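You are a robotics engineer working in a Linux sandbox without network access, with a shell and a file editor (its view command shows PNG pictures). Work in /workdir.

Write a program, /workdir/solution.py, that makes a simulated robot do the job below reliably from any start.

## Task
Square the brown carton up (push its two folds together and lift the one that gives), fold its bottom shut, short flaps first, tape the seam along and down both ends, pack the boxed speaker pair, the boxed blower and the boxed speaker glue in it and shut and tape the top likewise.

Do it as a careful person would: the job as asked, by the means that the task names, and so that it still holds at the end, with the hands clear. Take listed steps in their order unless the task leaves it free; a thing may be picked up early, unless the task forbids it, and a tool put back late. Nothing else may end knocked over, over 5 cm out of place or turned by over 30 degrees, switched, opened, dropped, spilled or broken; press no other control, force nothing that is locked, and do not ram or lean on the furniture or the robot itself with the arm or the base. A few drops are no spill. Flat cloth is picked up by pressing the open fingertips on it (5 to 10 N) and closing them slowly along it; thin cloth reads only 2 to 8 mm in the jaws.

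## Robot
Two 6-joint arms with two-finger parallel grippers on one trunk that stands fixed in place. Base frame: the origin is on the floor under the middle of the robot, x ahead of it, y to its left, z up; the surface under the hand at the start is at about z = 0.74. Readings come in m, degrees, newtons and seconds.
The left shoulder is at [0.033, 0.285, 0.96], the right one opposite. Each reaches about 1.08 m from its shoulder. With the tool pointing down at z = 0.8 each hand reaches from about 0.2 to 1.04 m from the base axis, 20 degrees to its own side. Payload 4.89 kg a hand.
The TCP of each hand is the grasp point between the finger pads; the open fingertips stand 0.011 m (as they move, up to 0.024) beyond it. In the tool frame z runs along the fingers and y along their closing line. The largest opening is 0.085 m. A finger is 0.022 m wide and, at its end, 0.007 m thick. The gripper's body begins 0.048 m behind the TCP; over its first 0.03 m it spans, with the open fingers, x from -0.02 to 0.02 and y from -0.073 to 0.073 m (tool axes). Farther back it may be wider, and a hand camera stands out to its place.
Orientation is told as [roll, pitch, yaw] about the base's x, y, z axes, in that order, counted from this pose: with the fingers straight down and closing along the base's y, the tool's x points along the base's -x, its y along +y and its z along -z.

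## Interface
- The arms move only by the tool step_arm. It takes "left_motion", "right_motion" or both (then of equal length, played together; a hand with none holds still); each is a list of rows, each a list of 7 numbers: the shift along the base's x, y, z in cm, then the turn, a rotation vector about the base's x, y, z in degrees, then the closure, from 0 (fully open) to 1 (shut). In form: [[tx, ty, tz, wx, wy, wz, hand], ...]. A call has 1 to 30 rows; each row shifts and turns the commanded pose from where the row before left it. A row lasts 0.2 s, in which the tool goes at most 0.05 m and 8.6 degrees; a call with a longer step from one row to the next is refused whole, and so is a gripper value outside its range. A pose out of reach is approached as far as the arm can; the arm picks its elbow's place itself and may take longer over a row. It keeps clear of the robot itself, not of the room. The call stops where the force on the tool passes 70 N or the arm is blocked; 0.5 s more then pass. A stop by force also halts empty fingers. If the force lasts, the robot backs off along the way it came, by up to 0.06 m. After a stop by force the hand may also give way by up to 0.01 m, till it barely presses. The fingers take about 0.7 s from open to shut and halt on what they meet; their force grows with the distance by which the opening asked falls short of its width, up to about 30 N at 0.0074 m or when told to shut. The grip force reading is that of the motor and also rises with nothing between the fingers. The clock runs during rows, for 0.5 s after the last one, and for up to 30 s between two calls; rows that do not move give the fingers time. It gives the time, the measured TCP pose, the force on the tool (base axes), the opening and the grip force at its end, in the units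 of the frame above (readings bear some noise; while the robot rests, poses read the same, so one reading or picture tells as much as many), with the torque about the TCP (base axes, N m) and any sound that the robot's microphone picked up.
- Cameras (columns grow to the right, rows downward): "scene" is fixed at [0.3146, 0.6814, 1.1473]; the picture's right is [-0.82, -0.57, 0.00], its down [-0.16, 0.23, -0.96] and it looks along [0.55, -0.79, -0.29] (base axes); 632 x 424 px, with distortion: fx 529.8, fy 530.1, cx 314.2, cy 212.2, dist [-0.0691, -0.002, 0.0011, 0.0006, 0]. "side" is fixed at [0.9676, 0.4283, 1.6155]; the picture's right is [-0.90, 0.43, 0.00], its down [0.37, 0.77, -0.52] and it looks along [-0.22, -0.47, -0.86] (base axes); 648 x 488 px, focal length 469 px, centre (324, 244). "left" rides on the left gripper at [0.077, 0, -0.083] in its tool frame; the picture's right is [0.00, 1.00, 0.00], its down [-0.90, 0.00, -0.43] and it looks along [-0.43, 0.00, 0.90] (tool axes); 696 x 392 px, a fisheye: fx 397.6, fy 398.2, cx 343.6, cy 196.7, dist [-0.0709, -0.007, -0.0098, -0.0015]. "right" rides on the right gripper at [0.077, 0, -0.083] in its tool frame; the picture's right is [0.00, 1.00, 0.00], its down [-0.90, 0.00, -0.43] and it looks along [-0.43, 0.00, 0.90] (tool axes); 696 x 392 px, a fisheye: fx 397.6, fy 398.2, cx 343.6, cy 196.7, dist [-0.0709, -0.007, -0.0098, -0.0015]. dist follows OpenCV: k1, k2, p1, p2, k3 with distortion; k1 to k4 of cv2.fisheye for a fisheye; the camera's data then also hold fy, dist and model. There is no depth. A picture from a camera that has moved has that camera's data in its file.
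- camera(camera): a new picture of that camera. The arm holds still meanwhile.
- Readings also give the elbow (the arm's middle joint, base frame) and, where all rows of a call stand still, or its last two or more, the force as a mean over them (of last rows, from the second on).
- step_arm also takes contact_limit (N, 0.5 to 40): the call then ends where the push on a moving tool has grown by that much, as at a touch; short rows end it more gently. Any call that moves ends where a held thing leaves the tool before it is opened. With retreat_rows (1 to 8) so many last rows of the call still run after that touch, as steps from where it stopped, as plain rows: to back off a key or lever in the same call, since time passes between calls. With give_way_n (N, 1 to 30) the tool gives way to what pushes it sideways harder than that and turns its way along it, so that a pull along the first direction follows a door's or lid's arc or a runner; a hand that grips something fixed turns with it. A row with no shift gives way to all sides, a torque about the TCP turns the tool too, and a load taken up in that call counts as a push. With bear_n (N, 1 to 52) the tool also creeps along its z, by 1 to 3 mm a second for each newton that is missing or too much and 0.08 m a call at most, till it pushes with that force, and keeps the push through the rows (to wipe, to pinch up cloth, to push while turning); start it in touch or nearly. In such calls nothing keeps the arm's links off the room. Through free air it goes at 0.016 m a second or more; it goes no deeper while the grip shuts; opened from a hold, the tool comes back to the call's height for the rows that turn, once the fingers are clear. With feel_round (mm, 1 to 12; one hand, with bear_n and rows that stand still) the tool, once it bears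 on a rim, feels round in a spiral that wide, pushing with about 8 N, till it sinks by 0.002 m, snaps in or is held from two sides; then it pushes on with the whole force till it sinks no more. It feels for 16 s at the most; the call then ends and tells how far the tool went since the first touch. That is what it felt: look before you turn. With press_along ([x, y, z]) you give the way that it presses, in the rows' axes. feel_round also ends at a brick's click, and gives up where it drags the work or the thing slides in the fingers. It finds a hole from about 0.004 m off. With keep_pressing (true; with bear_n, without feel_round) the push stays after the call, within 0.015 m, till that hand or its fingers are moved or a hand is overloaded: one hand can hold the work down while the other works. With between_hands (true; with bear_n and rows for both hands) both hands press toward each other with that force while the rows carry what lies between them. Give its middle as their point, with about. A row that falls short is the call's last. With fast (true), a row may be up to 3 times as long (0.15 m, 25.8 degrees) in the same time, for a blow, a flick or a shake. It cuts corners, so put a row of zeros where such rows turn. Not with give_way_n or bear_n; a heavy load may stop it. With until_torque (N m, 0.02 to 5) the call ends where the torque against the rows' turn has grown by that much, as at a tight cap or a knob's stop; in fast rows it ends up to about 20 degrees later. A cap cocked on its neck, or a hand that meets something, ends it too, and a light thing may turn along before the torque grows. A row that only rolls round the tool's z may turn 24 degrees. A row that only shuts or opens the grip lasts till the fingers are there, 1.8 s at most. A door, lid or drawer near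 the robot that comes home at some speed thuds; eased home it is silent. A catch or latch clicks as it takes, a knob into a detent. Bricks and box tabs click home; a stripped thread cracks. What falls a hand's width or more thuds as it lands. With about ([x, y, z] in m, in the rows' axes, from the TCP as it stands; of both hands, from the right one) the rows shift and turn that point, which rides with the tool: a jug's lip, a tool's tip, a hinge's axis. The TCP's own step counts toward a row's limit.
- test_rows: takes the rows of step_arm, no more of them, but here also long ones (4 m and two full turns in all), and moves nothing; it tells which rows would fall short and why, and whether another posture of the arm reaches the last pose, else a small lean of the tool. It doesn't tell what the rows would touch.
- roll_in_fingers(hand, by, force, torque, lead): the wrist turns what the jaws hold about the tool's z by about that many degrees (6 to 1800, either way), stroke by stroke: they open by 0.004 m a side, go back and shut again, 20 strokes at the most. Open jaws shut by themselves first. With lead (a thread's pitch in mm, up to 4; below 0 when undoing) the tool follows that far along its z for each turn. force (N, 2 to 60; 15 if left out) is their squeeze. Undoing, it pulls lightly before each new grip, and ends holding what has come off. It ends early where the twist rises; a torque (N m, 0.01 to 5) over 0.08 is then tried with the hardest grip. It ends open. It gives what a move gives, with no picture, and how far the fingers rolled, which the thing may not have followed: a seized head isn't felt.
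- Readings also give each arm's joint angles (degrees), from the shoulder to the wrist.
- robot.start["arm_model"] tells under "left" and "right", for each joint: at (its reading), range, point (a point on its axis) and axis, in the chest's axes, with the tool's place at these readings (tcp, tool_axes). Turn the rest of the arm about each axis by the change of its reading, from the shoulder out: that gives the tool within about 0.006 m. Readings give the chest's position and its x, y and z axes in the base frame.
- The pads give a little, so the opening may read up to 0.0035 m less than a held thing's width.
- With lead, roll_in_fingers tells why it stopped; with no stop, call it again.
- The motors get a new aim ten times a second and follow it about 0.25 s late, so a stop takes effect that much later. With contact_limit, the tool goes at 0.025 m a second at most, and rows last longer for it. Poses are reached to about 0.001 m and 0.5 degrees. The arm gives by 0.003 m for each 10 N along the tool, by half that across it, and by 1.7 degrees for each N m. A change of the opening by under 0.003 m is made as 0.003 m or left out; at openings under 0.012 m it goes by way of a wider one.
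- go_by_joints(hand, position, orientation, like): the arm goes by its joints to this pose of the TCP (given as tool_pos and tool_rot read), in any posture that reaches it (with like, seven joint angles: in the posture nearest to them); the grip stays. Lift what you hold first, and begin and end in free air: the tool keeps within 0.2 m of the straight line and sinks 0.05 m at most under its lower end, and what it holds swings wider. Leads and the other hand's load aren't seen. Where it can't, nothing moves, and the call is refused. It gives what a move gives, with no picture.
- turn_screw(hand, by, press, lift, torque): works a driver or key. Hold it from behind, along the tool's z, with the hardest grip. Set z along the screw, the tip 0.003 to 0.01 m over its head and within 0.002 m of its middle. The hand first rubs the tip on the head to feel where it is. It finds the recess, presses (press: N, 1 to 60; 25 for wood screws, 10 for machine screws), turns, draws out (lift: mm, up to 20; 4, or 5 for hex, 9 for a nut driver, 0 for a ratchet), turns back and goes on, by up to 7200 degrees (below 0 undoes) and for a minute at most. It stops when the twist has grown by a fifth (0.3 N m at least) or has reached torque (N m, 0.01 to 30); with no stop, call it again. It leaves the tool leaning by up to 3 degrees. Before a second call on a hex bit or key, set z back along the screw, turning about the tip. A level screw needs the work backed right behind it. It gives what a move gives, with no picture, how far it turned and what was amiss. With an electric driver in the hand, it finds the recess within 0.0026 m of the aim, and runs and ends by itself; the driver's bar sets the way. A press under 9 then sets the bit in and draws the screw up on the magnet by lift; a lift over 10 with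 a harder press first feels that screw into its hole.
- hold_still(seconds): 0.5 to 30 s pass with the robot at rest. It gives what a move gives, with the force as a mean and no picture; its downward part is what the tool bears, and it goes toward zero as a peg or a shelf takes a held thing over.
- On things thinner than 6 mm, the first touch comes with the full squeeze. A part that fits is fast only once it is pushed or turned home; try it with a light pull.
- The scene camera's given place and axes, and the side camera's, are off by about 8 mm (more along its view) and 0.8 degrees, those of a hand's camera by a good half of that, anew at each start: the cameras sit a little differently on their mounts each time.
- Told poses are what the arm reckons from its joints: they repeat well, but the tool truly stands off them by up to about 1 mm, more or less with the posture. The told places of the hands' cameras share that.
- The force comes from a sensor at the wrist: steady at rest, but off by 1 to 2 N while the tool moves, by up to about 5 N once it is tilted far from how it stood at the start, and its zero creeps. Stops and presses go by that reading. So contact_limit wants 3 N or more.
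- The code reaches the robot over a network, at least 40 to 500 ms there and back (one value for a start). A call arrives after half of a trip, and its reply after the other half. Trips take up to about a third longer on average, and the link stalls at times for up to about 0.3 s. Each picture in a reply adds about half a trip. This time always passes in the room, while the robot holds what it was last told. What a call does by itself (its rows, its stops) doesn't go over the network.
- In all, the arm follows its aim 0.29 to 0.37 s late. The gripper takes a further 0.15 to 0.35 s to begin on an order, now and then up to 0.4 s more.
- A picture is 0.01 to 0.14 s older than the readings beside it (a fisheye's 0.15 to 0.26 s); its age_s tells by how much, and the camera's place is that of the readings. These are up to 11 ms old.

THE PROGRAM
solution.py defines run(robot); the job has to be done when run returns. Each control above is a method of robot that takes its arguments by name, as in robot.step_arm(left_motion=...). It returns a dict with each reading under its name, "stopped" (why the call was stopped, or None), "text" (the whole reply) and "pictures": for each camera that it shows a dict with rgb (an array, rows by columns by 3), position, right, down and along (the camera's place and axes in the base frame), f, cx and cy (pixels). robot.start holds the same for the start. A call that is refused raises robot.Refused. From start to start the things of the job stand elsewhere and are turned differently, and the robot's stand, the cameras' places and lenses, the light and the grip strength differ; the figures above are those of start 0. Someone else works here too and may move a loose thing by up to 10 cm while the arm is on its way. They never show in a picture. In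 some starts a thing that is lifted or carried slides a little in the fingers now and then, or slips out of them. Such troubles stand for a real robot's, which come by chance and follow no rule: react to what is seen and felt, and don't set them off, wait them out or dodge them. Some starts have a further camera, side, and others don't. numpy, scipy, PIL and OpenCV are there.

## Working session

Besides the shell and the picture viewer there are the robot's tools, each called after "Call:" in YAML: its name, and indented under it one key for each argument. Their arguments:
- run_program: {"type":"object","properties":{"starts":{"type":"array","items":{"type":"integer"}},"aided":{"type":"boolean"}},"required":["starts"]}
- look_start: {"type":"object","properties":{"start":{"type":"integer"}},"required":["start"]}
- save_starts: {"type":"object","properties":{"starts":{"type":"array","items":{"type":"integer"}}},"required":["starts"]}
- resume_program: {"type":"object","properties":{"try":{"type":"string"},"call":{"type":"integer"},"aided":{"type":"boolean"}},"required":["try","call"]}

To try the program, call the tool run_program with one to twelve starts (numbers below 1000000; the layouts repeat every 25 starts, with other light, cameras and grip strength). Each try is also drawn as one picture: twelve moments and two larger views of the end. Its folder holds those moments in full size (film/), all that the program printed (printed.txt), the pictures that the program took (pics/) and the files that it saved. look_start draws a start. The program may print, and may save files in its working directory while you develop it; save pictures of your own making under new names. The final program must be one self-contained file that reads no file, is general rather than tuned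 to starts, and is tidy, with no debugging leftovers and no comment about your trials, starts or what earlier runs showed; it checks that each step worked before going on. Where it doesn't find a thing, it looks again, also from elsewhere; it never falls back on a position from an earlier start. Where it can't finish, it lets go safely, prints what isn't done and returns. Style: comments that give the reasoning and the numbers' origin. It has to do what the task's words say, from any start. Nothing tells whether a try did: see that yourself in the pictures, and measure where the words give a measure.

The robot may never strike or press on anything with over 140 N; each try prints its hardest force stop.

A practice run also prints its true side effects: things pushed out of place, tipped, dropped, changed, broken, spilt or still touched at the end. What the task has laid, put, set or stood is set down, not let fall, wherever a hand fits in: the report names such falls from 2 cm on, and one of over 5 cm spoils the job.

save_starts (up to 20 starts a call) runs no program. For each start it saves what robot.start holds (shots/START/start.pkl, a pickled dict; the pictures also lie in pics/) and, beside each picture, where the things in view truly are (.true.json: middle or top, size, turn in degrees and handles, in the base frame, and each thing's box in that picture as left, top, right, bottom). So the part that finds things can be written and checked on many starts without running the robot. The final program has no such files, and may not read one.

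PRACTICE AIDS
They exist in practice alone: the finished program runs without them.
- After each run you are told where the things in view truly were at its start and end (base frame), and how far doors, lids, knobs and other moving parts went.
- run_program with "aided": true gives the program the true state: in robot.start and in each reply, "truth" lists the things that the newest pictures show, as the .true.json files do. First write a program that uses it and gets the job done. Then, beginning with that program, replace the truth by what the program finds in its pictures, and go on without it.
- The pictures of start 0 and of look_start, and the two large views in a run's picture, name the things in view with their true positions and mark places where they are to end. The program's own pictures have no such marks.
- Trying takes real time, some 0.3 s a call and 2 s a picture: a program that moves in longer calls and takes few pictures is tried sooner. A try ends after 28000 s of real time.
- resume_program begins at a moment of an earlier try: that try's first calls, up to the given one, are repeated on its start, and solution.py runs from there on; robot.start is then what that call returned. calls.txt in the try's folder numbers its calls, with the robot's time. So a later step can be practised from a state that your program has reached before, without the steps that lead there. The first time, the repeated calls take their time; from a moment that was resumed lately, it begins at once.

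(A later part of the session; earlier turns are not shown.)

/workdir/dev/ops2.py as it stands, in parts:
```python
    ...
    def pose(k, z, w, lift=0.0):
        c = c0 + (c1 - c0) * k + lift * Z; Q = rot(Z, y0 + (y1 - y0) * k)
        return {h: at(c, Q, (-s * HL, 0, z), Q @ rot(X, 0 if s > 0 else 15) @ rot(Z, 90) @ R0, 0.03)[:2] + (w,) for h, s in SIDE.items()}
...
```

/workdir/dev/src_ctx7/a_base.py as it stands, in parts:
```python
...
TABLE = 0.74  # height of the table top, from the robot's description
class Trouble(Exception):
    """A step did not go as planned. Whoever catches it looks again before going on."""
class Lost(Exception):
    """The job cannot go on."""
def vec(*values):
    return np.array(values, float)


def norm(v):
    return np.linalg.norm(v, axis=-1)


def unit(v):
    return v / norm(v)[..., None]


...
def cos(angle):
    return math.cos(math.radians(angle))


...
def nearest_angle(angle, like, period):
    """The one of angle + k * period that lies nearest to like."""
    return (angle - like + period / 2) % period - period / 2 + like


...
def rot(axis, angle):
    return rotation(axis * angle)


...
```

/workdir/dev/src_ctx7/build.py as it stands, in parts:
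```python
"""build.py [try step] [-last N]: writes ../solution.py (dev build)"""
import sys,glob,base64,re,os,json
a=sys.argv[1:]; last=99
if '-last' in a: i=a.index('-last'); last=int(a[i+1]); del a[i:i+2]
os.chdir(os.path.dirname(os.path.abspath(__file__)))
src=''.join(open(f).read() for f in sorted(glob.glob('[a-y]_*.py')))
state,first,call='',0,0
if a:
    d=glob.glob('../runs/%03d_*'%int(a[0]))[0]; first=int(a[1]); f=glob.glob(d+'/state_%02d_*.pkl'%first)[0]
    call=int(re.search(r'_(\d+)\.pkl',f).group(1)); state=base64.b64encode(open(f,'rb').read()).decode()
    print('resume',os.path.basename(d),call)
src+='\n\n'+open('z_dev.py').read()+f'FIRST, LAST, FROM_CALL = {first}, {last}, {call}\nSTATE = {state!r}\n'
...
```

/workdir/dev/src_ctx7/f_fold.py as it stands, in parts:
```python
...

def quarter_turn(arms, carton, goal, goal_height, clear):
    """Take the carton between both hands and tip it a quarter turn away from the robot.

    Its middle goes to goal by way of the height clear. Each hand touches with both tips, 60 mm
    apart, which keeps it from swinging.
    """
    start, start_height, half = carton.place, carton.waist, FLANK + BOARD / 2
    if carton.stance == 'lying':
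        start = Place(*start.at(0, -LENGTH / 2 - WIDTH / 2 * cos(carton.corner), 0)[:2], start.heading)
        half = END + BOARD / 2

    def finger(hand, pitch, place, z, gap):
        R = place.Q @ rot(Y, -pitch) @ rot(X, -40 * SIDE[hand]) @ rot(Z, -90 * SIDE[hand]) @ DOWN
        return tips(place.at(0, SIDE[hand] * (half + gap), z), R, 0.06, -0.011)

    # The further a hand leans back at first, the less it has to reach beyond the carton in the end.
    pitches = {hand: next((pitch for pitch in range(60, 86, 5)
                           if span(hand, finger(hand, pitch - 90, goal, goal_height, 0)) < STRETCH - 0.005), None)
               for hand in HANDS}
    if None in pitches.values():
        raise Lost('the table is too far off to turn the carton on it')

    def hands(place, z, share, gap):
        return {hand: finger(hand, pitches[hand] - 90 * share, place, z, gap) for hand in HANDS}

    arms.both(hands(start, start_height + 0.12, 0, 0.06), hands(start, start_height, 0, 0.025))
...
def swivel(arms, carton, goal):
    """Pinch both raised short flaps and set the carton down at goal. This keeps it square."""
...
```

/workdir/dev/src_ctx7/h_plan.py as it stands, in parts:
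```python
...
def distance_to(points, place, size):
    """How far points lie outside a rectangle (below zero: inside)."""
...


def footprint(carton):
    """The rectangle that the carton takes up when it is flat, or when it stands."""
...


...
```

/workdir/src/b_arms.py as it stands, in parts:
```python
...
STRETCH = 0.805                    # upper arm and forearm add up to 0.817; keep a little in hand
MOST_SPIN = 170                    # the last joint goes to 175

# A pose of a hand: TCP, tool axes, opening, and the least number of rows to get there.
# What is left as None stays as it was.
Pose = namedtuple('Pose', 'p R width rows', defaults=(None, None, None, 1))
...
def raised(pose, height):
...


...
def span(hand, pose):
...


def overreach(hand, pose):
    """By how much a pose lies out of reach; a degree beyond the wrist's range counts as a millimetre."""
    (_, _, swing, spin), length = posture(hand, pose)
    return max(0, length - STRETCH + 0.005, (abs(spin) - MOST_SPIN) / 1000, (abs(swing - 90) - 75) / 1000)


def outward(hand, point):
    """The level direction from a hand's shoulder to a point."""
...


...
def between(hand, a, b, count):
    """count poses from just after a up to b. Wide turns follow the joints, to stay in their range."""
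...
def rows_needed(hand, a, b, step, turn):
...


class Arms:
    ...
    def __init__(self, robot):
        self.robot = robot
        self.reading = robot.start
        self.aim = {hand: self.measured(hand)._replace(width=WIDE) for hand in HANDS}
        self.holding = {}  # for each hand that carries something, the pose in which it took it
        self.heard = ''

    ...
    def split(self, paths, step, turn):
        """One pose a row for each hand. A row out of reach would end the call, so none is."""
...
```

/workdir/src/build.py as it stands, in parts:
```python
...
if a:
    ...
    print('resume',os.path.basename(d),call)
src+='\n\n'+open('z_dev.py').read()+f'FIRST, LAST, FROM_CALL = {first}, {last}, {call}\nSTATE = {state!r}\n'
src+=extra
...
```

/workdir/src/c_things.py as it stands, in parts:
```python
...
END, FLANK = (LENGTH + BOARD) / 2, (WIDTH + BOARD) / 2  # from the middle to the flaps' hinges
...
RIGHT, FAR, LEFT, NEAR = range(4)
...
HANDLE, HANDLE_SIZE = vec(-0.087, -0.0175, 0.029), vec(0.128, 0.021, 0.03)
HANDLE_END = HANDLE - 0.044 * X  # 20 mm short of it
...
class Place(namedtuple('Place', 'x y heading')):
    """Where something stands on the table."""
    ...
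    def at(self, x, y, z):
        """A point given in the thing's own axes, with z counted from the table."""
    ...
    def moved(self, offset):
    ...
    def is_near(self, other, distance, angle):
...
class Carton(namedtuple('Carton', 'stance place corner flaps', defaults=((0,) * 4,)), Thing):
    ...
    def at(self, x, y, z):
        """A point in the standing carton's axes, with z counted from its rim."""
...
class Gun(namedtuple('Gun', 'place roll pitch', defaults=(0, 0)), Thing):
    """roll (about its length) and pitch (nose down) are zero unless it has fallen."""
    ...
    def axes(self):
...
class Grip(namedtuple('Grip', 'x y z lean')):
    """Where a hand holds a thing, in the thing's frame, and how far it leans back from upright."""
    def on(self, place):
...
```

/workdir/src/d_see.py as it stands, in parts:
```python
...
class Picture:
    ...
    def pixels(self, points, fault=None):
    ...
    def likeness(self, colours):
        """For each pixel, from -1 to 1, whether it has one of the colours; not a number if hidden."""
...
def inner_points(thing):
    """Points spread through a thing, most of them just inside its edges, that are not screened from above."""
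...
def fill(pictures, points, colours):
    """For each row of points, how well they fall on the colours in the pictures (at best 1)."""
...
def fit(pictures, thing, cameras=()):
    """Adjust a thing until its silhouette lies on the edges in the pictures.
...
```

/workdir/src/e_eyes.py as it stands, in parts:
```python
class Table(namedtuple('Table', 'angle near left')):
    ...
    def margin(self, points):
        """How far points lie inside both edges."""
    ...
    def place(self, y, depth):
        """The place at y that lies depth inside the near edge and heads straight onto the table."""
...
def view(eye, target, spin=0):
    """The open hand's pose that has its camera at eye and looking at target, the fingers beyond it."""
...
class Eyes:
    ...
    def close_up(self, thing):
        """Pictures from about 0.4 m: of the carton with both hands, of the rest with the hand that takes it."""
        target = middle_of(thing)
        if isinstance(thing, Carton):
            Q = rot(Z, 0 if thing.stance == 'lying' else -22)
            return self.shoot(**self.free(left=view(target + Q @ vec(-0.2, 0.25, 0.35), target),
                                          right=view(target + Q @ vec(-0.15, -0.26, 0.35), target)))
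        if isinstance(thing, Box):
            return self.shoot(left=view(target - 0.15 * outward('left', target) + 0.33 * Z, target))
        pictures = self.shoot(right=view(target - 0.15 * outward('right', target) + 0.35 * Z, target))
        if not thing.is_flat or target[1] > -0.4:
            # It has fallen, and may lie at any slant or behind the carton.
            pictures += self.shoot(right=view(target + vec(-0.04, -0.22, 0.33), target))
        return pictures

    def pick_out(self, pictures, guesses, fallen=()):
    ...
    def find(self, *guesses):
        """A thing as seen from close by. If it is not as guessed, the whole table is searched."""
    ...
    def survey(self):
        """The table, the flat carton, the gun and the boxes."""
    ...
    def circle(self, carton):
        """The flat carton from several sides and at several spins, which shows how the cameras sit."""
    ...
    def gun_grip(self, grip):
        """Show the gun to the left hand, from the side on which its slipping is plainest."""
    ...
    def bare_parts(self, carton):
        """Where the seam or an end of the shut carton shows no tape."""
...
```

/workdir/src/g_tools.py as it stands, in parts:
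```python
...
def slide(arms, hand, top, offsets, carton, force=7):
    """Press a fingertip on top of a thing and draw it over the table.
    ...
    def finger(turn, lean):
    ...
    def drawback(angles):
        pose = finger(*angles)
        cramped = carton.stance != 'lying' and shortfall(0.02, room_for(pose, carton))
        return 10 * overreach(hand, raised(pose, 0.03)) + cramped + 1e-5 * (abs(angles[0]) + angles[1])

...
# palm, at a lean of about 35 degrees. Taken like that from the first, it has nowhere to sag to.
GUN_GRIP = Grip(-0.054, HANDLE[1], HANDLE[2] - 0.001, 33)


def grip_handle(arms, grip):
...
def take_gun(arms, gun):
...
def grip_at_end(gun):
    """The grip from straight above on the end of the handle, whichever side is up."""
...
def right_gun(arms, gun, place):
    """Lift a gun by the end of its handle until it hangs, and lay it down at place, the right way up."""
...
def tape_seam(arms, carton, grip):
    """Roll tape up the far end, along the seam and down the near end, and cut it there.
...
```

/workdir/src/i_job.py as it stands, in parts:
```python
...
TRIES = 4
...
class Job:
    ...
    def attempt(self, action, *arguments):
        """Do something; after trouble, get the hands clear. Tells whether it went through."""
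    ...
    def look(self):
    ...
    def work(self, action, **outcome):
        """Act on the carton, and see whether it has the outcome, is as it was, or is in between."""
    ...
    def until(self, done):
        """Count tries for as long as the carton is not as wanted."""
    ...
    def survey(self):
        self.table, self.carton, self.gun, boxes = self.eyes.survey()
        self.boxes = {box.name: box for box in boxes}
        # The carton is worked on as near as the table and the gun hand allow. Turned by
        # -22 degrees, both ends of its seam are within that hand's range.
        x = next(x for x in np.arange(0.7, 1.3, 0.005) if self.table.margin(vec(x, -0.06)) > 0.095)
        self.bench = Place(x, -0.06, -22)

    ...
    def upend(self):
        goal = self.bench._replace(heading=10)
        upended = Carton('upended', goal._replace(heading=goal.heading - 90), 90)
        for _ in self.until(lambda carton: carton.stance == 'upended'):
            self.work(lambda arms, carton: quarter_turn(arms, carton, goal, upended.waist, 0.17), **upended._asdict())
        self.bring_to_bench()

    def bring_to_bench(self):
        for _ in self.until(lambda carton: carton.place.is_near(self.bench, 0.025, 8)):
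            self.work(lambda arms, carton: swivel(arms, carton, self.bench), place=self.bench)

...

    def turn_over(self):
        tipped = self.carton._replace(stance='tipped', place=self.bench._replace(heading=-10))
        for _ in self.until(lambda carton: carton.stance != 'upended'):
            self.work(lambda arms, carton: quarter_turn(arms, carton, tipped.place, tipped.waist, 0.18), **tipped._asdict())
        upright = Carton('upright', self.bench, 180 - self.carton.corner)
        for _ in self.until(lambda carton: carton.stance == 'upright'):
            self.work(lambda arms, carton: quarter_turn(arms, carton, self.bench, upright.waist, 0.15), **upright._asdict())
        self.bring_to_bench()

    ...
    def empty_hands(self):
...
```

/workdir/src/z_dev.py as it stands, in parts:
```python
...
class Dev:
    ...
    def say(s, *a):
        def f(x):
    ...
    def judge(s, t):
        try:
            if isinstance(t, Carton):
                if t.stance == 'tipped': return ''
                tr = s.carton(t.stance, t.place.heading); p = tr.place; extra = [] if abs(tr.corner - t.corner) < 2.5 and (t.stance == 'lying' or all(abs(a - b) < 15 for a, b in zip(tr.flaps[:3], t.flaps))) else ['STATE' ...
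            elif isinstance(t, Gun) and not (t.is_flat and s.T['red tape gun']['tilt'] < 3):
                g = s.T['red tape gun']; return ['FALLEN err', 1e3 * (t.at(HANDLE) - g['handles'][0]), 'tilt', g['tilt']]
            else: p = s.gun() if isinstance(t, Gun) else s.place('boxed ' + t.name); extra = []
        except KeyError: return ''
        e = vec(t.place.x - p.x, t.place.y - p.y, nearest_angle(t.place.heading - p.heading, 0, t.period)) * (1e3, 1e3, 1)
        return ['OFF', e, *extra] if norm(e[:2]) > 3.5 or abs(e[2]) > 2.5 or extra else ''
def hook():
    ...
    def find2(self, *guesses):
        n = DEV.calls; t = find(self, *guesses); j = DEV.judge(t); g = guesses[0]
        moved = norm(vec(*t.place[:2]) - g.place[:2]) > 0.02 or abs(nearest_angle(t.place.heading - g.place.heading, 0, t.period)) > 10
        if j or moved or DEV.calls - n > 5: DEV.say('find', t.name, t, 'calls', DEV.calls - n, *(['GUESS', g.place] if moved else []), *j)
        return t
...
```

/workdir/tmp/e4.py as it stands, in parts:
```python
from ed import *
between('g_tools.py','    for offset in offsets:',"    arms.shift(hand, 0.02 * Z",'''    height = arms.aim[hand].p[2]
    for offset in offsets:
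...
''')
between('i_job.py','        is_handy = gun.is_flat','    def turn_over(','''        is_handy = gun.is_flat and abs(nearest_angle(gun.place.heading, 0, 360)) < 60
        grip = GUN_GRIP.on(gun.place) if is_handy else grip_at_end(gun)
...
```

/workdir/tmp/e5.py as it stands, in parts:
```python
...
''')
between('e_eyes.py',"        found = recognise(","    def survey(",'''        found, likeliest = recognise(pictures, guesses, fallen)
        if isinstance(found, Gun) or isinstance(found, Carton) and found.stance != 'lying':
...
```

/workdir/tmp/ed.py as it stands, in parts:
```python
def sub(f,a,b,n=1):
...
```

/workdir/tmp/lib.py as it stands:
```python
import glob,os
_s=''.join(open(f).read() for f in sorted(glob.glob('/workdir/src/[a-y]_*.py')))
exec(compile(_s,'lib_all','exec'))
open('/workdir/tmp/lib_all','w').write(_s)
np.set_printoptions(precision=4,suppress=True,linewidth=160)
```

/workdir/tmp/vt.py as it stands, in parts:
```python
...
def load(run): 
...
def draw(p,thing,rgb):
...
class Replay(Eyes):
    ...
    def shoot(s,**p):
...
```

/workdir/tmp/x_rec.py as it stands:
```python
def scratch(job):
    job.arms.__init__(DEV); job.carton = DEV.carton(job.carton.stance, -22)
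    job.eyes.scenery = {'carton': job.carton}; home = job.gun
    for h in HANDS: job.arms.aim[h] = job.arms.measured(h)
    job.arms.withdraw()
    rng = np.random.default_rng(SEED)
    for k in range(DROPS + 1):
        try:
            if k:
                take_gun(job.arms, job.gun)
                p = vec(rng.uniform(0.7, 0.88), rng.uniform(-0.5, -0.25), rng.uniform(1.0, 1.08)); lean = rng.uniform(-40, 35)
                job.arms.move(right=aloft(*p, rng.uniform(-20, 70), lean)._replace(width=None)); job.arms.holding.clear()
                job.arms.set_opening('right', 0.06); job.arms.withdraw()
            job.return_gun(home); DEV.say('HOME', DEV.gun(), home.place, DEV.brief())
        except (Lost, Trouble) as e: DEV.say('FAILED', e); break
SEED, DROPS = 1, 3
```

```bash
cd /workdir/tmp; cat > t11.py <<'EOF'
from vt import *
recs=load('052_start34'); E=Replay(recs); E.survey()
E.recs=load('056_start34')
idx=[k for k,(f,r) in enumerate(E.recs) if int(f.split('rec_')[1][:4]) in (234,238)]
P=[];rgb=[]
for k in idx: E.k=k; P+=E.shoot(); rgb+=E.rgb
g=Gun(Place(0.75,-0.745,154),180,-4); F=fit(P,g); print(F)
pts=inner_points(F.thing); print(len(pts),[fill([p],pts[None],g.colours) for p in P])
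row=[]
for p,r in ((P[1],rgb[1]),(P[2],rgb[2])):
    im=np.ascontiguousarray(draw(p,F.thing,r)[::-1,::-1]); 
    for q in p.pixels(pts): cv2.circle(im,tuple((2*q).astype(int).tolist()),1,(255,255,0),-1)
    L=cv2.resize((np.nan_to_num(p.likeness(g.colours))*127+128).astype(np.uint8),None,fx=2,fy=2)
    u,v=(2*p.pixels(F.thing.at(vec(0,0,0.03)))).astype(int)
    for a in (im,cv2.cvtColor(L,cv2.COLOR_GRAY2BGR)): row.append(cv2.copyMakeBorder(a,400,400,400,400,0)[v+220:v+580,u+260:u+540][::-1,::-1])
cv2.imwrite('o.png',np.hstack(row))
EOF
python t11.py
```

```text
Fit(thing=Gun(place=Place(x=np.float64(0.7462691436607238), y=np.float64(-0.7398236108940626), heading=np.float64(153.6483604106142)), roll=np.float64(179.27099685952263), pitch=np.float64(-3.6817538134639904)), match=np.float64(0.8363636363636363), points=np.int64(46))
22 [array([0.], dtype=float32), array([0.5635], dtype=float32), array([0.], dtype=float32), array([0.], dtype=float32)]
```

View /workdir/tmp/o.png

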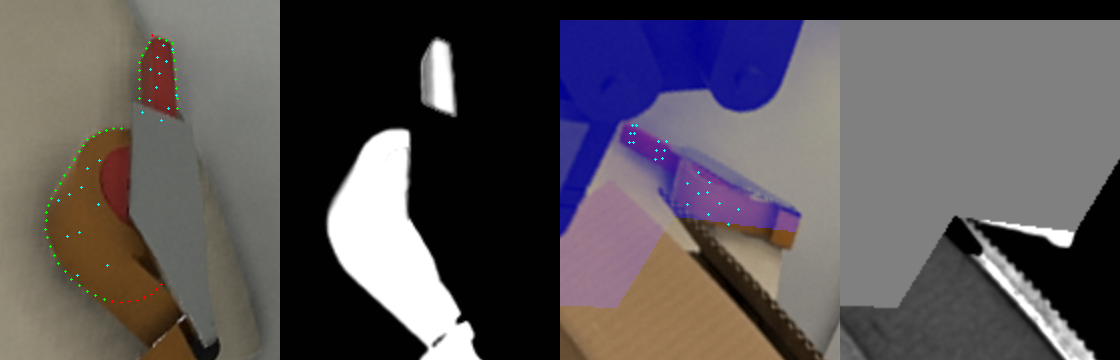

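```bash
cd /workdir/tmp; cat > e6.py <<'EOF'
from ed import *
sub('f_fold.py','''def quarter_turn(arms, carton, goal, goal_height, clear):
    """Take the carton between both hands and tip it a quarter turn away from the robot.

    Its middle goes to goal by way of the height clear. Each hand touches with both tips, 60 mm
    apart, which keeps it from swinging.
    """''','''def move_carton(arms, carton, goal, goal_height, clear, tip=90):
    """Take the carton between both hands and tip it by that angle away from the robot.

    Its middle goes to goal by way of the height clear. Each hand touches with both tips, 60 mm
    apart, which keeps it from swinging.
    """''')
sub('f_fold.py','''for pitch in range(60, 86, 5)
                           if span(hand, finger(hand, pitch - 90, goal, goal_height, 0)) < STRETCH - 0.005), None)''','''for pitch in range(2 * tip // 3, 86, 5)
                           if span(hand, finger(hand, pitch - tip, goal, goal_height, 0)) < STRETCH - 0.005), None)''')
sub('f_fold.py','pitches[hand] - 90 * share','pitches[hand] - tip * share')
sub('i_job.py','quarter_turn(','move_carton(',0)
between('i_job.py','    def bring_to_bench(','    def turn_over(','''    def bring_to_bench(self, distance=0.04, angle=12):
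        def bring(arms, carton):
            if max(carton.flaps) < 20:
                swivel(arms, carton, self.bench)
            else:
                move_carton(arms, carton, self.bench, carton.waist, carton.waist + 0.015, 0)

        for _ in self.until(lambda carton: carton.place.is_near(self.bench, distance, angle)):
            self.work(bring, place=self.bench)

    def fold_short(self):
        for _ in self.until(short_flaps_in):
            self.bring_to_bench()
            self.work(bend_short_flaps, flaps=(0, 50, 0, 50))

    def fold_long(self):
        for _ in self.until(long_flaps_in):
            self.bring_to_bench()
            # The outline does not show how far the near flap lies in; the long flaps will tell.
            if self.work(crease_near_flap, flaps=(*self.carton.flaps[:NEAR], 90)):
                self.work(fold_long_flaps, flaps=(51, 88, 51, 90))

    def tape(self):
        for _ in range(TRIES):
            self.bring_to_bench()
            self.gun = home = self.eyes.find(self.gun)
            if self.attempt(self.run_tape):
                self.carton = self.carton._replace(flaps=(90,) * 4)
            self.return_gun(home)
            bare = self.eyes.bare_parts(self.carton)
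            if not bare:
                return
            print('No tape yet on ' + ' and '.join(bare))
        raise Lost('the tape does not go on')

    def run_tape(self):
        take_gun(self.arms, self.gun)
        grip = self.eyes.gun_grip(GUN_GRIP)
        if not grip:
            raise Trouble('the gun is not to be seen in the hand')
        self.arms.holding['right'] = grip.on(self.gun.place)
        self.look()
        tape_seam(self.arms, self.carton, grip)

    def return_gun(self, home):
        """Lay the gun where it was, wherever it may have got to."""
        for _ in range(3 * TRIES):
            self.empty_hands()
            self.look()
            self.gun = self.eyes.find(self.gun)
            if self.gun.is_flat and self.gun.place.is_near(home.place, 0.03, 15):
                return
            self.attempt(self.move_gun, home)
        raise Lost('the gun does not get back to its place')

    def move_gun(self, home):
        """The next stage of a fallen gun's way home."""
        arms, gun, carton = self.arms, self.gun, self.carton
        is_handy = gun.is_flat and abs(nearest_angle(gun.place.heading, 0, 360)) < 60
        grip = GUN_GRIP.on(gun.place) if is_handy else grip_at_end(gun)
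        top, axle, hull = gun.top, gun.axes[:, 2], gun.at(Gun.HULL)
        free = self.table.place(-0.52, 0.14).at(0, 0, top[2] - TABLE)

        def room(points):
            return distance_to(points[..., :2], *footprint(carton)).min()

        if abs(axle[2]) < cos(30):
            # It stands on its roll, which would only spin under the finger. Tip it over, onto the
            # proper side unless that lies toward the carton or further off.
            way = -unit(axle * (X + Y))
            if room(top + 0.1 * way) < 0.05 or norm(top + 0.1 * way - free) > max(0.2, norm(top - free)):
                way = -way
            slide(arms, 'right', top + 0.01 * way, [0.07 * way], carton, GUN_PUSH)
        elif room(hull) < 0.1 or overreach('right', raised(grip, 0.03)):
            # From behind the carton, it first has to come clear of the far end.
            along, across = ((hull - carton.at(0, 0, 0)) @ carton.Q).T[:2]
            legs = [np.clip(END + 0.02 - along[across > -FLANK], 0, 0.1).max(initial=0) * carton.Q @ X]
            legs.append(min(0, -0.36 - top[1] - legs[0][1]) * Y)
            slide(arms, 'right', top, [*legs, free - top - sum(legs)], carton, GUN_PUSH)
            self.gun = gun._replace(place=gun.place.moved(free - top))
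        elif is_handy:
            take_gun(arms, gun)
            arms.holding['right'] = GUN_GRIP.on(home.place)
            self.gun = home
        else:
            right_gun(arms, gun, home.place)
            self.gun = home

''')
sub('i_job.py','''**upended._asdict())
        self.bring_to_bench()''','''**upended._asdict())
        self.bring_to_bench(0.025, 8)''')
sub('i_job.py','''**upright._asdict())
        self.bring_to_bench()''','''**upright._asdict())
        self.bring_to_bench(0.025, 8)''')
sub('i_job.py','''        x = next(x for x in np.arange(0.7, 1.3, 0.005) if self.table.margin(vec(x, -0.06)) > 0.095)
        self.bench = Place(x, -0.06, -22)''','''        self.bench = Place(max(0.7, self.table.place(-0.06, 0.097).x), -0.06, -22)''')
sub('g_tools.py','''GUN_GRIP = Grip(-0.054, HANDLE[1], HANDLE[2] - 0.001, 33)
''','''GUN_GRIP = Grip(-0.054, HANDLE[1], HANDLE[2] - 0.001, 33)
GUN_PUSH = 16  # a fingertip must press this hard to draw the gun's 4.5 N along
''')
sub('g_tools.py','''        return 10 * overreach(hand, raised(pose, 0.03)) + cramped''','''        furthest = max(overreach(hand, Pose(pose.p + way, pose.R)) for way in (0.03 * Z, *np.cumsum(offsets, axis=0)))
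        return 10 * furthest + cramped''')
sub('b_arms.py',"the pose in which it took it","the pose in which to put it back")
EOF
python e6.py; cd ..; sed -i "s/job.return_gun(home); DEV.say('HOME'/job.return_gun(home); job.bring_to_bench(0.02, 6); DEV.say('HOME'/" tmp/x_rec.py; python src/build.py 52:34 6 -x tmp/x_rec.py
```

```text
resume 052_start34 184
```

Call:
resume_program:
  try: "056_start34"
  call: 250
  aided: true

```text
start 34: the program ran to its end; ended at 604 s after 21 calls; force stops 0; side effects: none; picture: runs/057_start34/film.png
truly, at the start (base frame, m): brown carton middle [0.842, -0.074, 0.742], turned -116.0 degrees; boxed speaker pair middle [0.95, 0.233, 0.755], turned -80.0 degrees; brown carton inside top [0.802, -0.055, 0.818], turned -116.0 degrees; boxed blower middle [0.799, 0.193, 0.755], turned -79.0 degrees; boxed speaker glue middle [0.652, 0.038, 0.758], turned -104.0 degrees; brown carton right bottom flap middle [0.684, -0.202, 0.744], turned to -0.0 degrees (shut 90.0, open 0.0); brown carton back bottom flap middle [0.696, -0.169, 0.751], turned to 0.0 degrees (shut 90.0, open 0.0); brown carton back wall middle [0.776, -0.209, 0.751], turned to 178.0 degrees (shut 90.0, open 0.0); brown carton back top flap middle [0.855, -0.248, 0.751], turned to 0.0 degrees (shut 90.0, open 0.0); brown carton front bottom flap middle [0.763, -0.035, 0.742], turned to 0.0 degrees (shut 90.0, open 0.0); brown carton left bottom flap middle [0.782, -0.005, 0.748], turned to 0.0 degrees (shut 90.0, open 0.0); brown carton left wall middle [0.858, -0.043, 0.748], turned to 2.0 degrees (shut 90.0, open 0.0); brown carton front top flap middle [0.922, -0.114, 0.742], turned to 0.0 degrees (shut 90.0, open 0.0); brown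 carton left top flap middle [0.934, -0.081, 0.748], turned to 0.0 degrees (shut 90.0, open 0.0)
truly, at the end (base frame, m): brown carton middle [0.612, -0.136, 0.866], turned -38.0 degrees; boxed speaker pair middle [0.925, 0.239, 0.755], turned -81.0 degrees; brown carton inside top [0.66, -0.075, 0.911], turned -38.0 degrees; boxed blower middle [0.799, 0.193, 0.755], turned -79.0 degrees; boxed speaker glue middle [0.662, 0.186, 0.758], turned -104.0 degrees; red tape gun middle [0.746, -0.744, 0.767], turned 154.0 degrees; brown carton back bottom flap middle [0.693, -0.043, 0.94], turned to 52.7 degrees (shut 90.0, open 0.0); brown carton back wall middle [0.712, -0.019, 0.866], turned to 92.5 degrees (shut 90.0, open 0.0); brown carton left bottom flap middle [0.603, -0.033, 0.913], turned to 89.7 degrees (shut 90.0, open 0.0); brown carton left wall middle [0.575, -0.008, 0.866], turned to 87.5 degrees (shut 90.0, open 0.0); brown carton right bottom flap middle [0.721, -0.122, 0.914], turned to 88.7 degrees (shut 90.0, open 0.0); brown carton front bottom flap middle [0.631, -0.112, 0.94], turned to 53.1 degrees (shut 90.0, open 0.0); brown carton back top flap middle [0.712, -0.02, 0.778], turned to 1.1 degrees (shut 90.0, open 0.0); brown carton right wall middle [0.75, -0.147, 0.866], turned to 87.5 degrees (shut 90.0, open 0.0); brown carton left top flap middle [0.575, -0.008, 0.782], turned to -0.0 degrees (shut 90.0, open 0.0)
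truly, parts that move: brown carton right bottom flap turns from 90 (shut) to 0 (open) degrees: -0 at the start, -0 to 90 on the way, 88.7 at the end; brown carton back bottom flap turns from 90 (shut) to 0 (open) degrees: 0 at the start, 0 to 90.3 on the way, 52.7 at the end; brown carton back wall turns from 90 (shut) to 0 (open) degrees: 178 at the start, 92.5 to 178 on the way, 92.5 at the end; brown carton back top flap turns from 90 (shut) to 0 (open) degrees: 0 at the start, 0 to 1.6 on the way, 1.1 at the end; brown carton front bottom flap turns from 90 (shut) to 0 (open) degrees: 0 at the start, 0 to 90.3 on the way, 53.1 at the end; brown carton left bottom flap turns from 90 (shut) to 0 (open) degrees: 0 at the start, 0 to 90 on the way, 89.7 at the end; brown carton left wall turns from 90 (shut) to 0 (open) degrees: 2 at the start, 2 to 87.5 on the way, 87.5 at the end; brown carton front top flap turns from 90 (shut) to 0 (open) degrees: 0 at the start, 0 to 1.3 on the way, 1.3 at the end
[205] FAILED stopped in row 4 (right hand): the arm was blocked (forearm on something outside); the commanded pose is now the measured one
```

```bash
cd /workdir; cut -c1-260 runs/057_start34/trace.txt | sed 's/ b53.*t1\/-0\/1\/.//' ; ls runs/057_start34/rec*| xargs -n1 basename | tr '\n' ' '
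```

```text
185 withdraw:262<scratch:1948 L p[0.599,0.3,1.126] F[0,0,-1] w0.085 R p[0.745,-0.52,1.112] F[0,0,0] w0.024 C[0.612,-0.136,0.866] y-38 t90 a88 b52/89/53/90 t1/0/2/-0  
186 withdraw:268<scratch:1948 L p[0.599,0.3,1.166] F[1,0,-1] w0.085 R p[0.743,-0.519,1.152] F[0,0,0] w0.024 C[0.612,-0.136,0.866] y-38 t90 a88 b52/89/53/90 t1/0/2/-0  
187 shoot:914<shoot2:1895 L p[0.599,0.134,1.144] F[0,0,0] w0.085 R p[0.501,-0.203,1.141] F[0,0,0] w0.085 C[0.612,-0.136,0.866] y-38 t90 a88  
191 shoot:914<shoot2:1895 R p[0.812,-0.53,1.032] F[1,0,0] w0.085 C[0.612,-0.136,0.866] y-38 t90 a88  
194 shoot:914<shoot2:1895 L p[0.601,0.219,1.099] F[0,0,0] w0.085 R p[0.6,-0.419,1.099] F[1,0,0] w0.085 C[0.612,-0.136,0.866] y-38 t90 a88  
198 shoot:914<shoot2:1895 L p[0.761,0.2,1.08] F[0,-2,0] w0.085 R p[0.74,-0.519,1.079] F[1,-1,-1] w0.085 C[0.612,-0.136,0.866] y-38 t90 a88  
202 shoot:914<shoot2:1895 R p[0.726,-0.711,1.035] F[0,-1,0] w0.085 C[0.612,-0.136,0.866] y-38 t90 a88  
205 shoot:914<shoot2:1895 R p[0.732,-0.732,1.035] F[0,0,0] w0.085 C[0.612,-0.136,0.866] y-38 t90 a88 stopped in row 4 (right hand): the arm was blocked (forearm  
rec_0190_close_up.pkl rec_0193_close_up.pkl rec_0197_overview.pkl rec_0201_overview.pkl rec_0204_close_up.pkl 
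```

View /workdir/runs/057_start34/film.png

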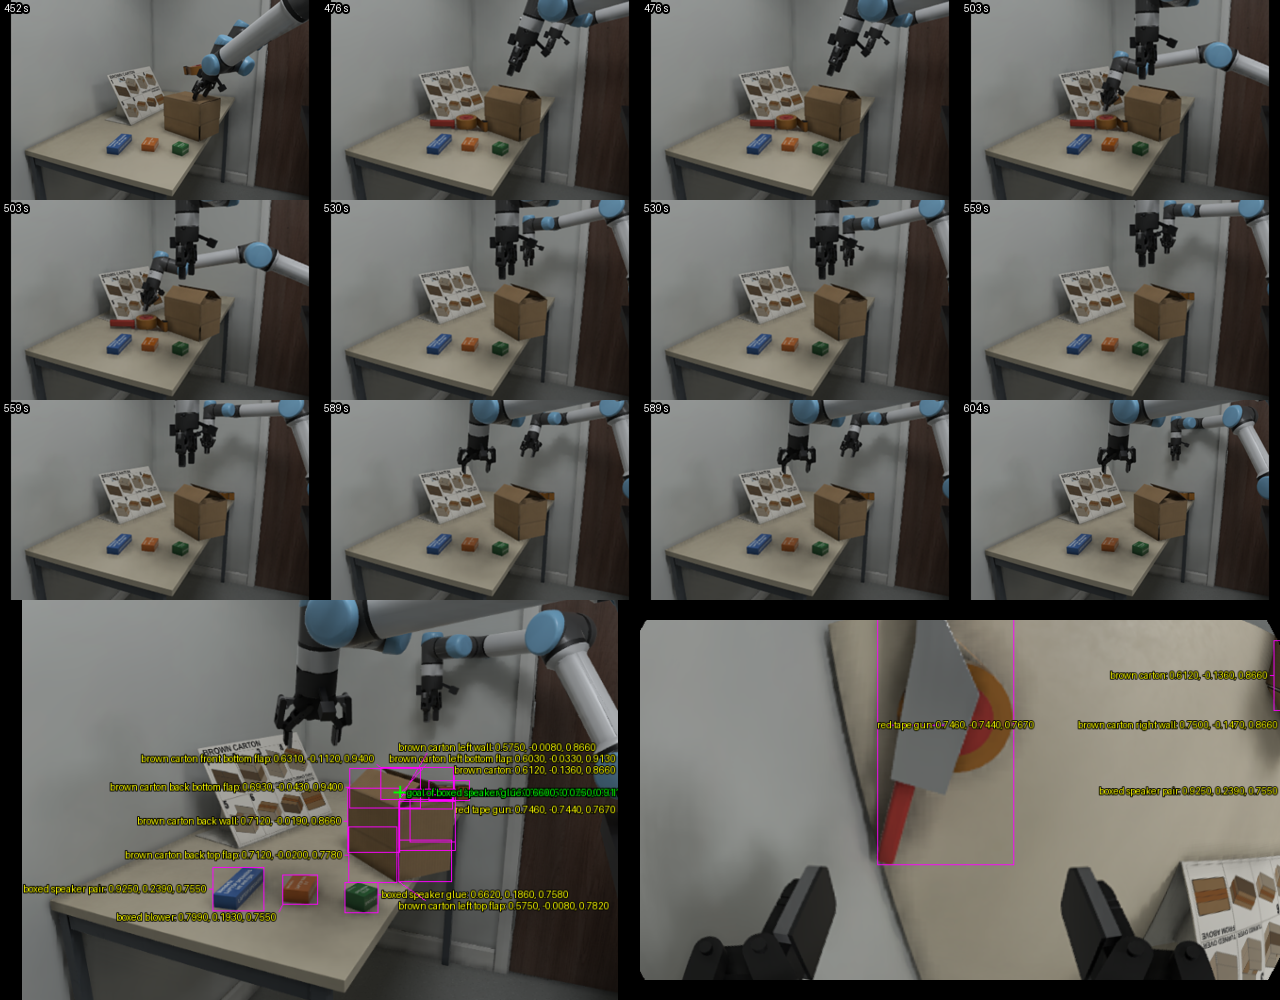

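```bash
cd /workdir/tmp; cat > e7.py <<'EOF'
from ed import *
sub('b_arms.py','''    return max(0, length - STRETCH + 0.005, (abs(spin) - MOST_SPIN) / 1000, (abs(swing - 90) - 75) / 1000)''','''    return max(0, length - STRETCH + 0.005, abs(pose.p[1] - 0.242 * pose.R[1, 2]) - MOST_ASIDE,
               (abs(spin) - MOST_SPIN) / 1000, (abs(swing - 90) - 75) / 1000)''')
sub('b_arms.py','''the last joint goes to 175
''','''the last joint goes to 175
MOST_ASIDE = 0.66                  # for the wrist; the forearm stands out 0.2 further, and a wall may be near
''')
between('e_eyes.py',"        pictures = self.shoot(right=view(target - 0.15","        return pictures\n",'''        eye = target - 0.15 * outward('right', target) + 0.35 * Z
        pictures = self.shoot(right=view(np.maximum(eye, (0, -0.6, 0)), target))
        if not thing.is_flat or target[1] > -0.35:
            # It has fallen, and may lie at any slant or behind the carton.
            pictures += self.shoot(right=view(target + vec(-0.04, -0.2 if target[1] > -0.35 else 0.2, 0.33), target))
''')
EOF
python e7.py; cd ..; python src/build.py 52:34 6 -x tmp/x_rec.py
```

```text
resume 052_start34 184
```

Call:
resume_program:
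  try: "056_start34"
  call: 250
  aided: true

```text
start 34: the program ran to its end; ended at 1201 s after 301 calls; force stops 0; side effects: none; picture: runs/058_start34/film.png
truly, at the start (base frame, m): brown carton middle [0.842, -0.074, 0.742], turned -116.0 degrees; boxed speaker pair middle [0.95, 0.233, 0.755], turned -80.0 degrees; brown carton inside top [0.802, -0.055, 0.818], turned -116.0 degrees; boxed blower middle [0.799, 0.193, 0.755], turned -79.0 degrees; boxed speaker glue middle [0.652, 0.038, 0.758], turned -104.0 degrees; brown carton right bottom flap middle [0.684, -0.202, 0.744], turned to -0.0 degrees (shut 90.0, open 0.0); brown carton back bottom flap middle [0.696, -0.169, 0.751], turned to 0.0 degrees (shut 90.0, open 0.0); brown carton back wall middle [0.776, -0.209, 0.751], turned to 178.0 degrees (shut 90.0, open 0.0); brown carton back top flap middle [0.855, -0.248, 0.751], turned to 0.0 degrees (shut 90.0, open 0.0); brown carton front bottom flap middle [0.763, -0.035, 0.742], turned to 0.0 degrees (shut 90.0, open 0.0); brown carton left bottom flap middle [0.782, -0.005, 0.748], turned to 0.0 degrees (shut 90.0, open 0.0); brown carton left wall middle [0.858, -0.043, 0.748], turned to 2.0 degrees (shut 90.0, open 0.0); brown carton front top flap middle [0.922, -0.114, 0.742], turned to 0.0 degrees (shut 90.0, open 0.0); brown carton left top flap middle [0.934, -0.081, 0.748], turned to 0.0 degrees (shut 90.0, open 0.0)
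truly, at the end (base frame, m): brown carton middle [0.67, -0.131, 0.866], turned -22.0 degrees; boxed speaker pair middle [0.925, 0.239, 0.755], turned -81.0 degrees; boxed blower middle [0.799, 0.193, 0.755], turned -79.0 degrees; boxed speaker glue middle [0.662, 0.186, 0.758], turned -104.0 degrees; red tape gun middle [0.733, -0.557, 0.767], turned 90.0 degrees; brown carton back bottom flap middle [0.722, -0.019, 0.94], turned to 52.6 degrees (shut 90.0, open 0.0); brown carton left bottom flap middle [0.633, -0.035, 0.913], turned to 89.7 degrees (shut 90.0, open 0.0); brown carton left wall middle [0.598, -0.019, 0.866], turned to 87.5 degrees (shut 90.0, open 0.0); brown carton back wall middle [0.733, 0.009, 0.866], turned to 92.5 degrees (shut 90.0, open 0.0); brown carton front bottom flap middle [0.681, -0.102, 0.94], turned to 53.1 degrees (shut 90.0, open 0.0); brown carton right wall middle [0.805, -0.102, 0.866], turned to 87.5 degrees (shut 90.0, open 0.0); brown carton front top flap middle [0.67, -0.13, 0.778], turned to 0.8 degrees (shut 90.0, open 0.0); brown carton right bottom flap middle [0.77, -0.087, 0.914], turned to 88.7 degrees (shut 90.0, open 0.0)
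truly, parts that move: brown carton right bottom flap turns from 90 (shut) to 0 (open) degrees: -0 at the start, -0 to 88.8 on the way, 88.7 at the end; brown carton back bottom flap turns from 90 (shut) to 0 (open) degrees: 0 at the start, 0 to 52.7 on the way, 52.6 at the end; brown carton back wall turns from 90 (shut) to 0 (open) degrees: 178 at the start, 92.5 to 178 on the way, 92.5 at the end; brown carton back top flap turns from 90 (shut) to 0 (open) degrees: 0 at the start, 0 to 1.3 on the way, 1.3 at the end; brown carton front bottom flap turns from 90 (shut) to 0 (open) degrees: 0 at the start, 0 to 53.1 on the way, 53.1 at the end; brown carton left bottom flap turns from 90 (shut) to 0 (open) degrees: 0 at the start, 0 to 89.7 on the way, 89.7 at the end; brown carton left wall turns from 90 (shut) to 0 (open) degrees: 2 at the start, 2 to 87.5 on the way, 87.5 at the end; brown carton front top flap turns from 90 (shut) to 0 (open) degrees: 0 at the start, 0 to 1.3 on the way, 0.8 at the end
[207] find tape gun ((0.746 -0.742 153.6) 178.6 -4.3) calls 17 GUESS (0.918 -0.549 -1.8) FALLEN err (-7.3 5.0 1.164) tilt 176
[224] find tape gun ((0.776 -0.550 155.5) 180.1 -4.8) calls 6 FALLEN err (-8.0 4.1 0.902) tilt 176
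[257] HOME (0.920 -0.556 -6.0) (0.918 -0.549 -1.8) C[0.67,-0.131,0.866] y-22 t90 a88 b53/89/53/90 t1/-0/1/1
[301] find tape gun ((0.780 -0.348 89.5) 180.3 -4.2) calls 31 GUESS (0.920 -0.554 -4.9) FALLEN err (-1.048 7.2 2.0) tilt 176
[319] find tape gun ((0.733 -0.555 89.5) 179.8 -4.1) calls 6 FALLEN err (-1.340 7.8 1.9) tilt 176
[335] find tape gun ((0.732 -0.557 89.4) 179.6 -4.0) calls 6 FALLEN err (-0.827 8.3 2.0) tilt 176
[351] find tape gun ((0.732 -0.557 89.4) 179.3 -3.7) calls 6 FALLEN err (-0.718 8.3 2.2) tilt 176
[367] find tape gun ((0.732 -0.558 89.5) 179.9 -4.0) calls 6 FALLEN err (-0.820 7.7 2.0) tilt 176
[383] find tape gun ((0.732 -0.557 89.5) 179.9 -4.1) calls 6 FALLEN err (-0.740 8.0 1.9) tilt 176
[399] find tape gun ((0.732 -0.558 89.5) 179.6 -3.9) calls 6 FALLEN err (-0.670 7.6 2.0) tilt 176
[415] find tape gun ((0.733 -0.558 89.5) 180.0 -4.2) calls 6 FALLEN err (-0.664 7.5 1.8) tilt 176
[431] find tape gun ((0.732 -0.558 89.5) 179.2 -3.7) calls 6 FALLEN err (-0.715 7.7 2.2) tilt 176
[447] find tape gun ((0.732 -0.558 89.5) 179.9 -4.0) calls 6 FALLEN err (-0.733 7.5 2.0) tilt 176
[463] find tape gun ((0.732 -0.558 89.5) 179.5 -3.8) calls 6 FALLEN err (-0.690 7.7 2.2) tilt 176
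[479] find tape gun ((0.732 -0.558 89.5) 179.7 -3.9) calls 6 FALLEN err (-0.811 7.7 2.1) tilt 176
[485] FAILED the gun does not get back to its place
```

```bash
cd /workdir/tmp; cat > e8.py <<'EOF'
from ed import *
sub('i_job.py',"self.table.place(-0.52, 0.14)","self.table.place(-0.48, 0.14)")
sub('i_job.py',"elif room(hull) < 0.1 or overreach('right', raised(grip, 0.03)):","elif norm(top - free) > 0.04 and (room(hull) < 0.1 or overreach('right', raised(grip, 0.03))):")
sub('z_dev.py',"g = s.T['red tape gun']; return ['FALLEN err', 1e3 * (t.at(HANDLE) - g['handles'][0]), 'tilt', g['tilt']]","g = s.T['red tape gun']; e = 1e3 * (t.at(HANDLE + 0.007 * X) - g['handles'][0]); return ['FALLEN err', e, 'tilt', g['tilt']] if norm(e) > 6 else ''")
sub('z_dev.py',"if j or moved or DEV.calls - n > 5: DEV.say('find', t.name, t, 'calls', DEV.calls - n, *(['GUESS', g.place] if moved else []), *j)","""if isinstance(t, Gun):
            if j or moved or not t.is_flat: DEV.say('gun', '%.2f %.2f h%.0f r%.0f p%.0f' % (*t.place, t.roll, t.pitch), 'n', DEV.calls - n, *j)
        elif j or moved or DEV.calls - n > 5: DEV.say('find', t.name, t, 'calls', DEV.calls - n, *(['GUESS', g.place] if moved else []), *j)""")
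EOF
python e8.py; cd ..; sed -i 's/SEED, DROPS = 1, 3/SEED, DROPS = 2, 10/; s/DEV.gun(), home.place, DEV.brief())/DEV.gun(), DEV.brief()[:26])/' tmp/x_rec.py; python src/build.py 52:34 6 -x tmp/x_rec.py
```

```text
resume 052_start34 184
```

Call:
resume_program:
  try: "052_start34"
  call: 207
  aided: true

```text
start 34: the program ran to its end; ended at 1058 s after 230 calls; force stops 0; side effects: spares gun on the floor; picture: runs/059_start34/film.png
truly, at the start (base frame, m): brown carton middle [0.842, -0.074, 0.742], turned -116.0 degrees; boxed speaker pair middle [0.95, 0.233, 0.755], turned -80.0 degrees; brown carton inside top [0.802, -0.055, 0.818], turned -116.0 degrees; boxed blower middle [0.799, 0.193, 0.755], turned -79.0 degrees; boxed speaker glue middle [0.652, 0.038, 0.758], turned -104.0 degrees; brown carton right bottom flap middle [0.684, -0.202, 0.744], turned to -0.0 degrees (shut 90.0, open 0.0); brown carton back bottom flap middle [0.696, -0.169, 0.751], turned to 0.0 degrees (shut 90.0, open 0.0); brown carton back wall middle [0.776, -0.209, 0.751], turned to 178.0 degrees (shut 90.0, open 0.0); brown carton back top flap middle [0.855, -0.248, 0.751], turned to 0.0 degrees (shut 90.0, open 0.0); brown carton front bottom flap middle [0.763, -0.035, 0.742], turned to 0.0 degrees (shut 90.0, open 0.0); brown carton left bottom flap middle [0.782, -0.005, 0.748], turned to 0.0 degrees (shut 90.0, open 0.0); brown carton left wall middle [0.858, -0.043, 0.748], turned to 2.0 degrees (shut 90.0, open 0.0); brown carton front top flap middle [0.922, -0.114, 0.742], turned to 0.0 degrees (shut 90.0, open 0.0); brown carton left top flap middle [0.934, -0.081, 0.748], turned to 0.0 degrees (shut 90.0, open 0.0)
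truly, at the end (base frame, m): brown carton middle [0.66, -0.123, 0.866], turned -21.0 degrees; boxed speaker pair middle [0.925, 0.239, 0.755], turned -81.0 degrees; brown carton inside top [0.687, -0.052, 0.911], turned -21.0 degrees; boxed blower middle [0.799, 0.193, 0.755], turned -79.0 degrees; boxed speaker glue middle [0.662, 0.186, 0.758], turned -104.0 degrees; brown carton back bottom flap middle [0.71, -0.011, 0.94], turned to 52.8 degrees (shut 90.0, open 0.0); brown carton back wall middle [0.721, 0.018, 0.866], turned to 92.5 degrees (shut 90.0, open 0.0); brown carton left bottom flap middle [0.621, -0.028, 0.913], turned to 89.8 degrees (shut 90.0, open 0.0); brown carton right bottom flap middle [0.76, -0.078, 0.914], turned to 88.7 degrees (shut 90.0, open 0.0); brown carton front bottom flap middle [0.671, -0.095, 0.94], turned to 53.2 degrees (shut 90.0, open 0.0); brown carton left wall middle [0.586, -0.013, 0.866], turned to 87.5 degrees (shut 90.0, open 0.0); brown carton back top flap middle [0.72, 0.017, 0.778], turned to 1.4 degrees (shut 90.0, open 0.0); brown carton right wall middle [0.795, -0.093, 0.866], turned to 87.5 degrees (shut 90.0, open 0.0); brown carton left top flap middle [0.586, -0.013, 0.782], turned to -0.0 degrees (shut 90.0, open 0.0); brown carton right top flap middle [0.794, -0.093, 0.782], turned to 1.4 degrees (shut 90.0, open 0.0)
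truly, parts that move: brown carton right bottom flap turns from 90 (shut) to 0 (open) degrees: -0 at the start, -0 to 90 on the way, 88.7 at the end; brown carton back bottom flap turns from 90 (shut) to 0 (open) degrees: 0 at the start, 0 to 90.3 on the way, 52.8 at the end; brown carton back wall turns from 90 (shut) to 0 (open) degrees: 178 at the start, 92.5 to 178 on the way, 92.5 at the end; brown carton back top flap turns from 90 (shut) to 0 (open) degrees: 0 at the start, 0 to 1.6 on the way, 1.4 at the end; brown carton front bottom flap turns from 90 (shut) to 0 (open) degrees: 0 at the start, 0 to 90.3 on the way, 53.2 at the end; brown carton left bottom flap turns from 90 (shut) to 0 (open) degrees: 0 at the start, 0 to 90 on the way, 89.8 at the end; brown carton left wall turns from 90 (shut) to 0 (open) degrees: 2 at the start, 2 to 87.5 on the way, 87.5 at the end; brown carton front top flap turns from 90 (shut) to 0 (open) degrees: 0 at the start, 0 to 1.3 on the way, 1.3 at the end
[207] gun 0.96 0.00 h-160 r-0 p-0 n 17
[229] gun 0.75 -0.44 h-121 r0 p-0 n 6
[234] at move_gun:1770 right_gun:1400 move:224 C[0.66,-0.123,0.866] y-21 t90 a88 b53/89/53/90 t1/-0/1/1
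Trouble: what the right hand held has slipped out
[254] gun 0.93 -0.51 h131 r-0 p-0 n 14
[273] at move_gun:1770 right_gun:1400 move:224 C[0.66,-0.123,0.866] y-21 t90 a88 b53/89/53/90 t1/-0/1/1
Trouble: what the right hand held has slipped out
[285] gun 0.85 -0.47 h-63 r0 p0 n 6
[290] at move_gun:1770 right_gun:1400 move:224 C[0.66,-0.123,0.866] y-21 t90 a88 b53/89/53/90 t1/-0/1/1
Trouble: what the right hand held has slipped out
[305] gun 0.90 -0.31 h-150 r0 p0 n 9
[325] at move_gun:1770 right_gun:1400 move:224 C[0.66,-0.123,0.866] y-21 t90 a88 b53/89/53/90 t1/-0/1/1
Trouble: what the right hand held has slipped out
[337] gun 0.87 -0.49 h169 r-0 p0 n 6
[355] at move_gun:1770 right_gun:1400 move:224 C[0.66,-0.123,0.866] y-21 t90 a88 b53/89/53/90 t1/-0/1/1
Trouble: what the right hand held has slipped out
[414] FAILED the tape gun is not to be seen
```

```bash
cd /workdir; grep -B1 "held thing" runs/059_start34/trace.txt | cut -c1-200 | sed 's/ C\[.*t1\/-0\/1\/.//' | grep -v '^--'; cd tmp; python - <<'EOF'
from lib import *
home=Place(0.918,-0.549,-1.8)
for g in (Gun(Place(0.75,-0.44,-121)),Gun(Place(0.85,-0.47,-63)),Gun(Place(0.776,-0.55,155),180,-4)):
    a=grip_at_end(g); a=Pose(vec(*g.top[:2],TABLE+0.34),a.R)
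    nose=vec(0.1535,0,0); b=raised(Grip(*nose+rot(Y,75)@(HANDLE_END-nose),73.5).on(home),0.06)
    n=rows_needed('right',a,b,0.025,8); print(n,[round(math.degrees(math.asin(abs(p.R[2,1])))) for p in between('right',a,b,n)])
EOF
```

```text
233 grip_handle:1376<right_gun:1399 R p[0.803,-0.321,0.791] F[0,-1,-3] w0.022  
234 right_gun:1400<move_gun:1770 R p[0.741,-0.479,1.071] F[0,0,0] w0.000 stopped in row 15 (right hand): the held thing left the tool 
272 grip_handle:1376<right_gun:1399 R p[0.872,-0.592,0.791] F[0,0,-4] w0.022  
273 right_gun:1400<move_gun:1770 R p[0.909,-0.534,1.073] F[0,-1,-1] w0.000 stopped in row 28 (right hand): the held thing left the tool heard: 
289 grip_handle:1376<right_gun:1399 R p[0.773,-0.359,0.799] F[1,0,-4] w0.022  
290 right_gun:1400<move_gun:1770 R p[0.875,-0.497,1.08] F[0,0,0] w0.000 stopped in row 15 (right hand): the held thing left the tool 
324 grip_handle:1376<right_gun:1399 R p[0.866,-0.367,0.79] F[-1,0,-3] w0.022  
325 right_gun:1400<move_gun:1770 R p[0.748,-0.483,1.073] F[0,0,0] w0.000 stopped in row 15 (right hand): the held thing left the tool 
354 grip_handle:1376<right_gun:1399 R p[0.912,-0.488,0.79] F[0,0,-3] w0.022  
355 right_gun:1400<move_gun:1770 R p[0.747,-0.482,1.072] F[0,0,0] w0.000 stopped in row 15 (right hand): the held thing left the tool 
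20 [3, 7, 11, 15, 19, 22, 26, 29, 31, 32, 33, 33, 31, 29, 26, 22, 17, 12, 6, 0]
14 [5, 9, 12, 15, 18, 19, 20, 19, 18, 16, 13, 9, 5, 0]
12 [2, 4, 5, 6, 7, 7, 7, 7, 6, 4, 2, 0]
```

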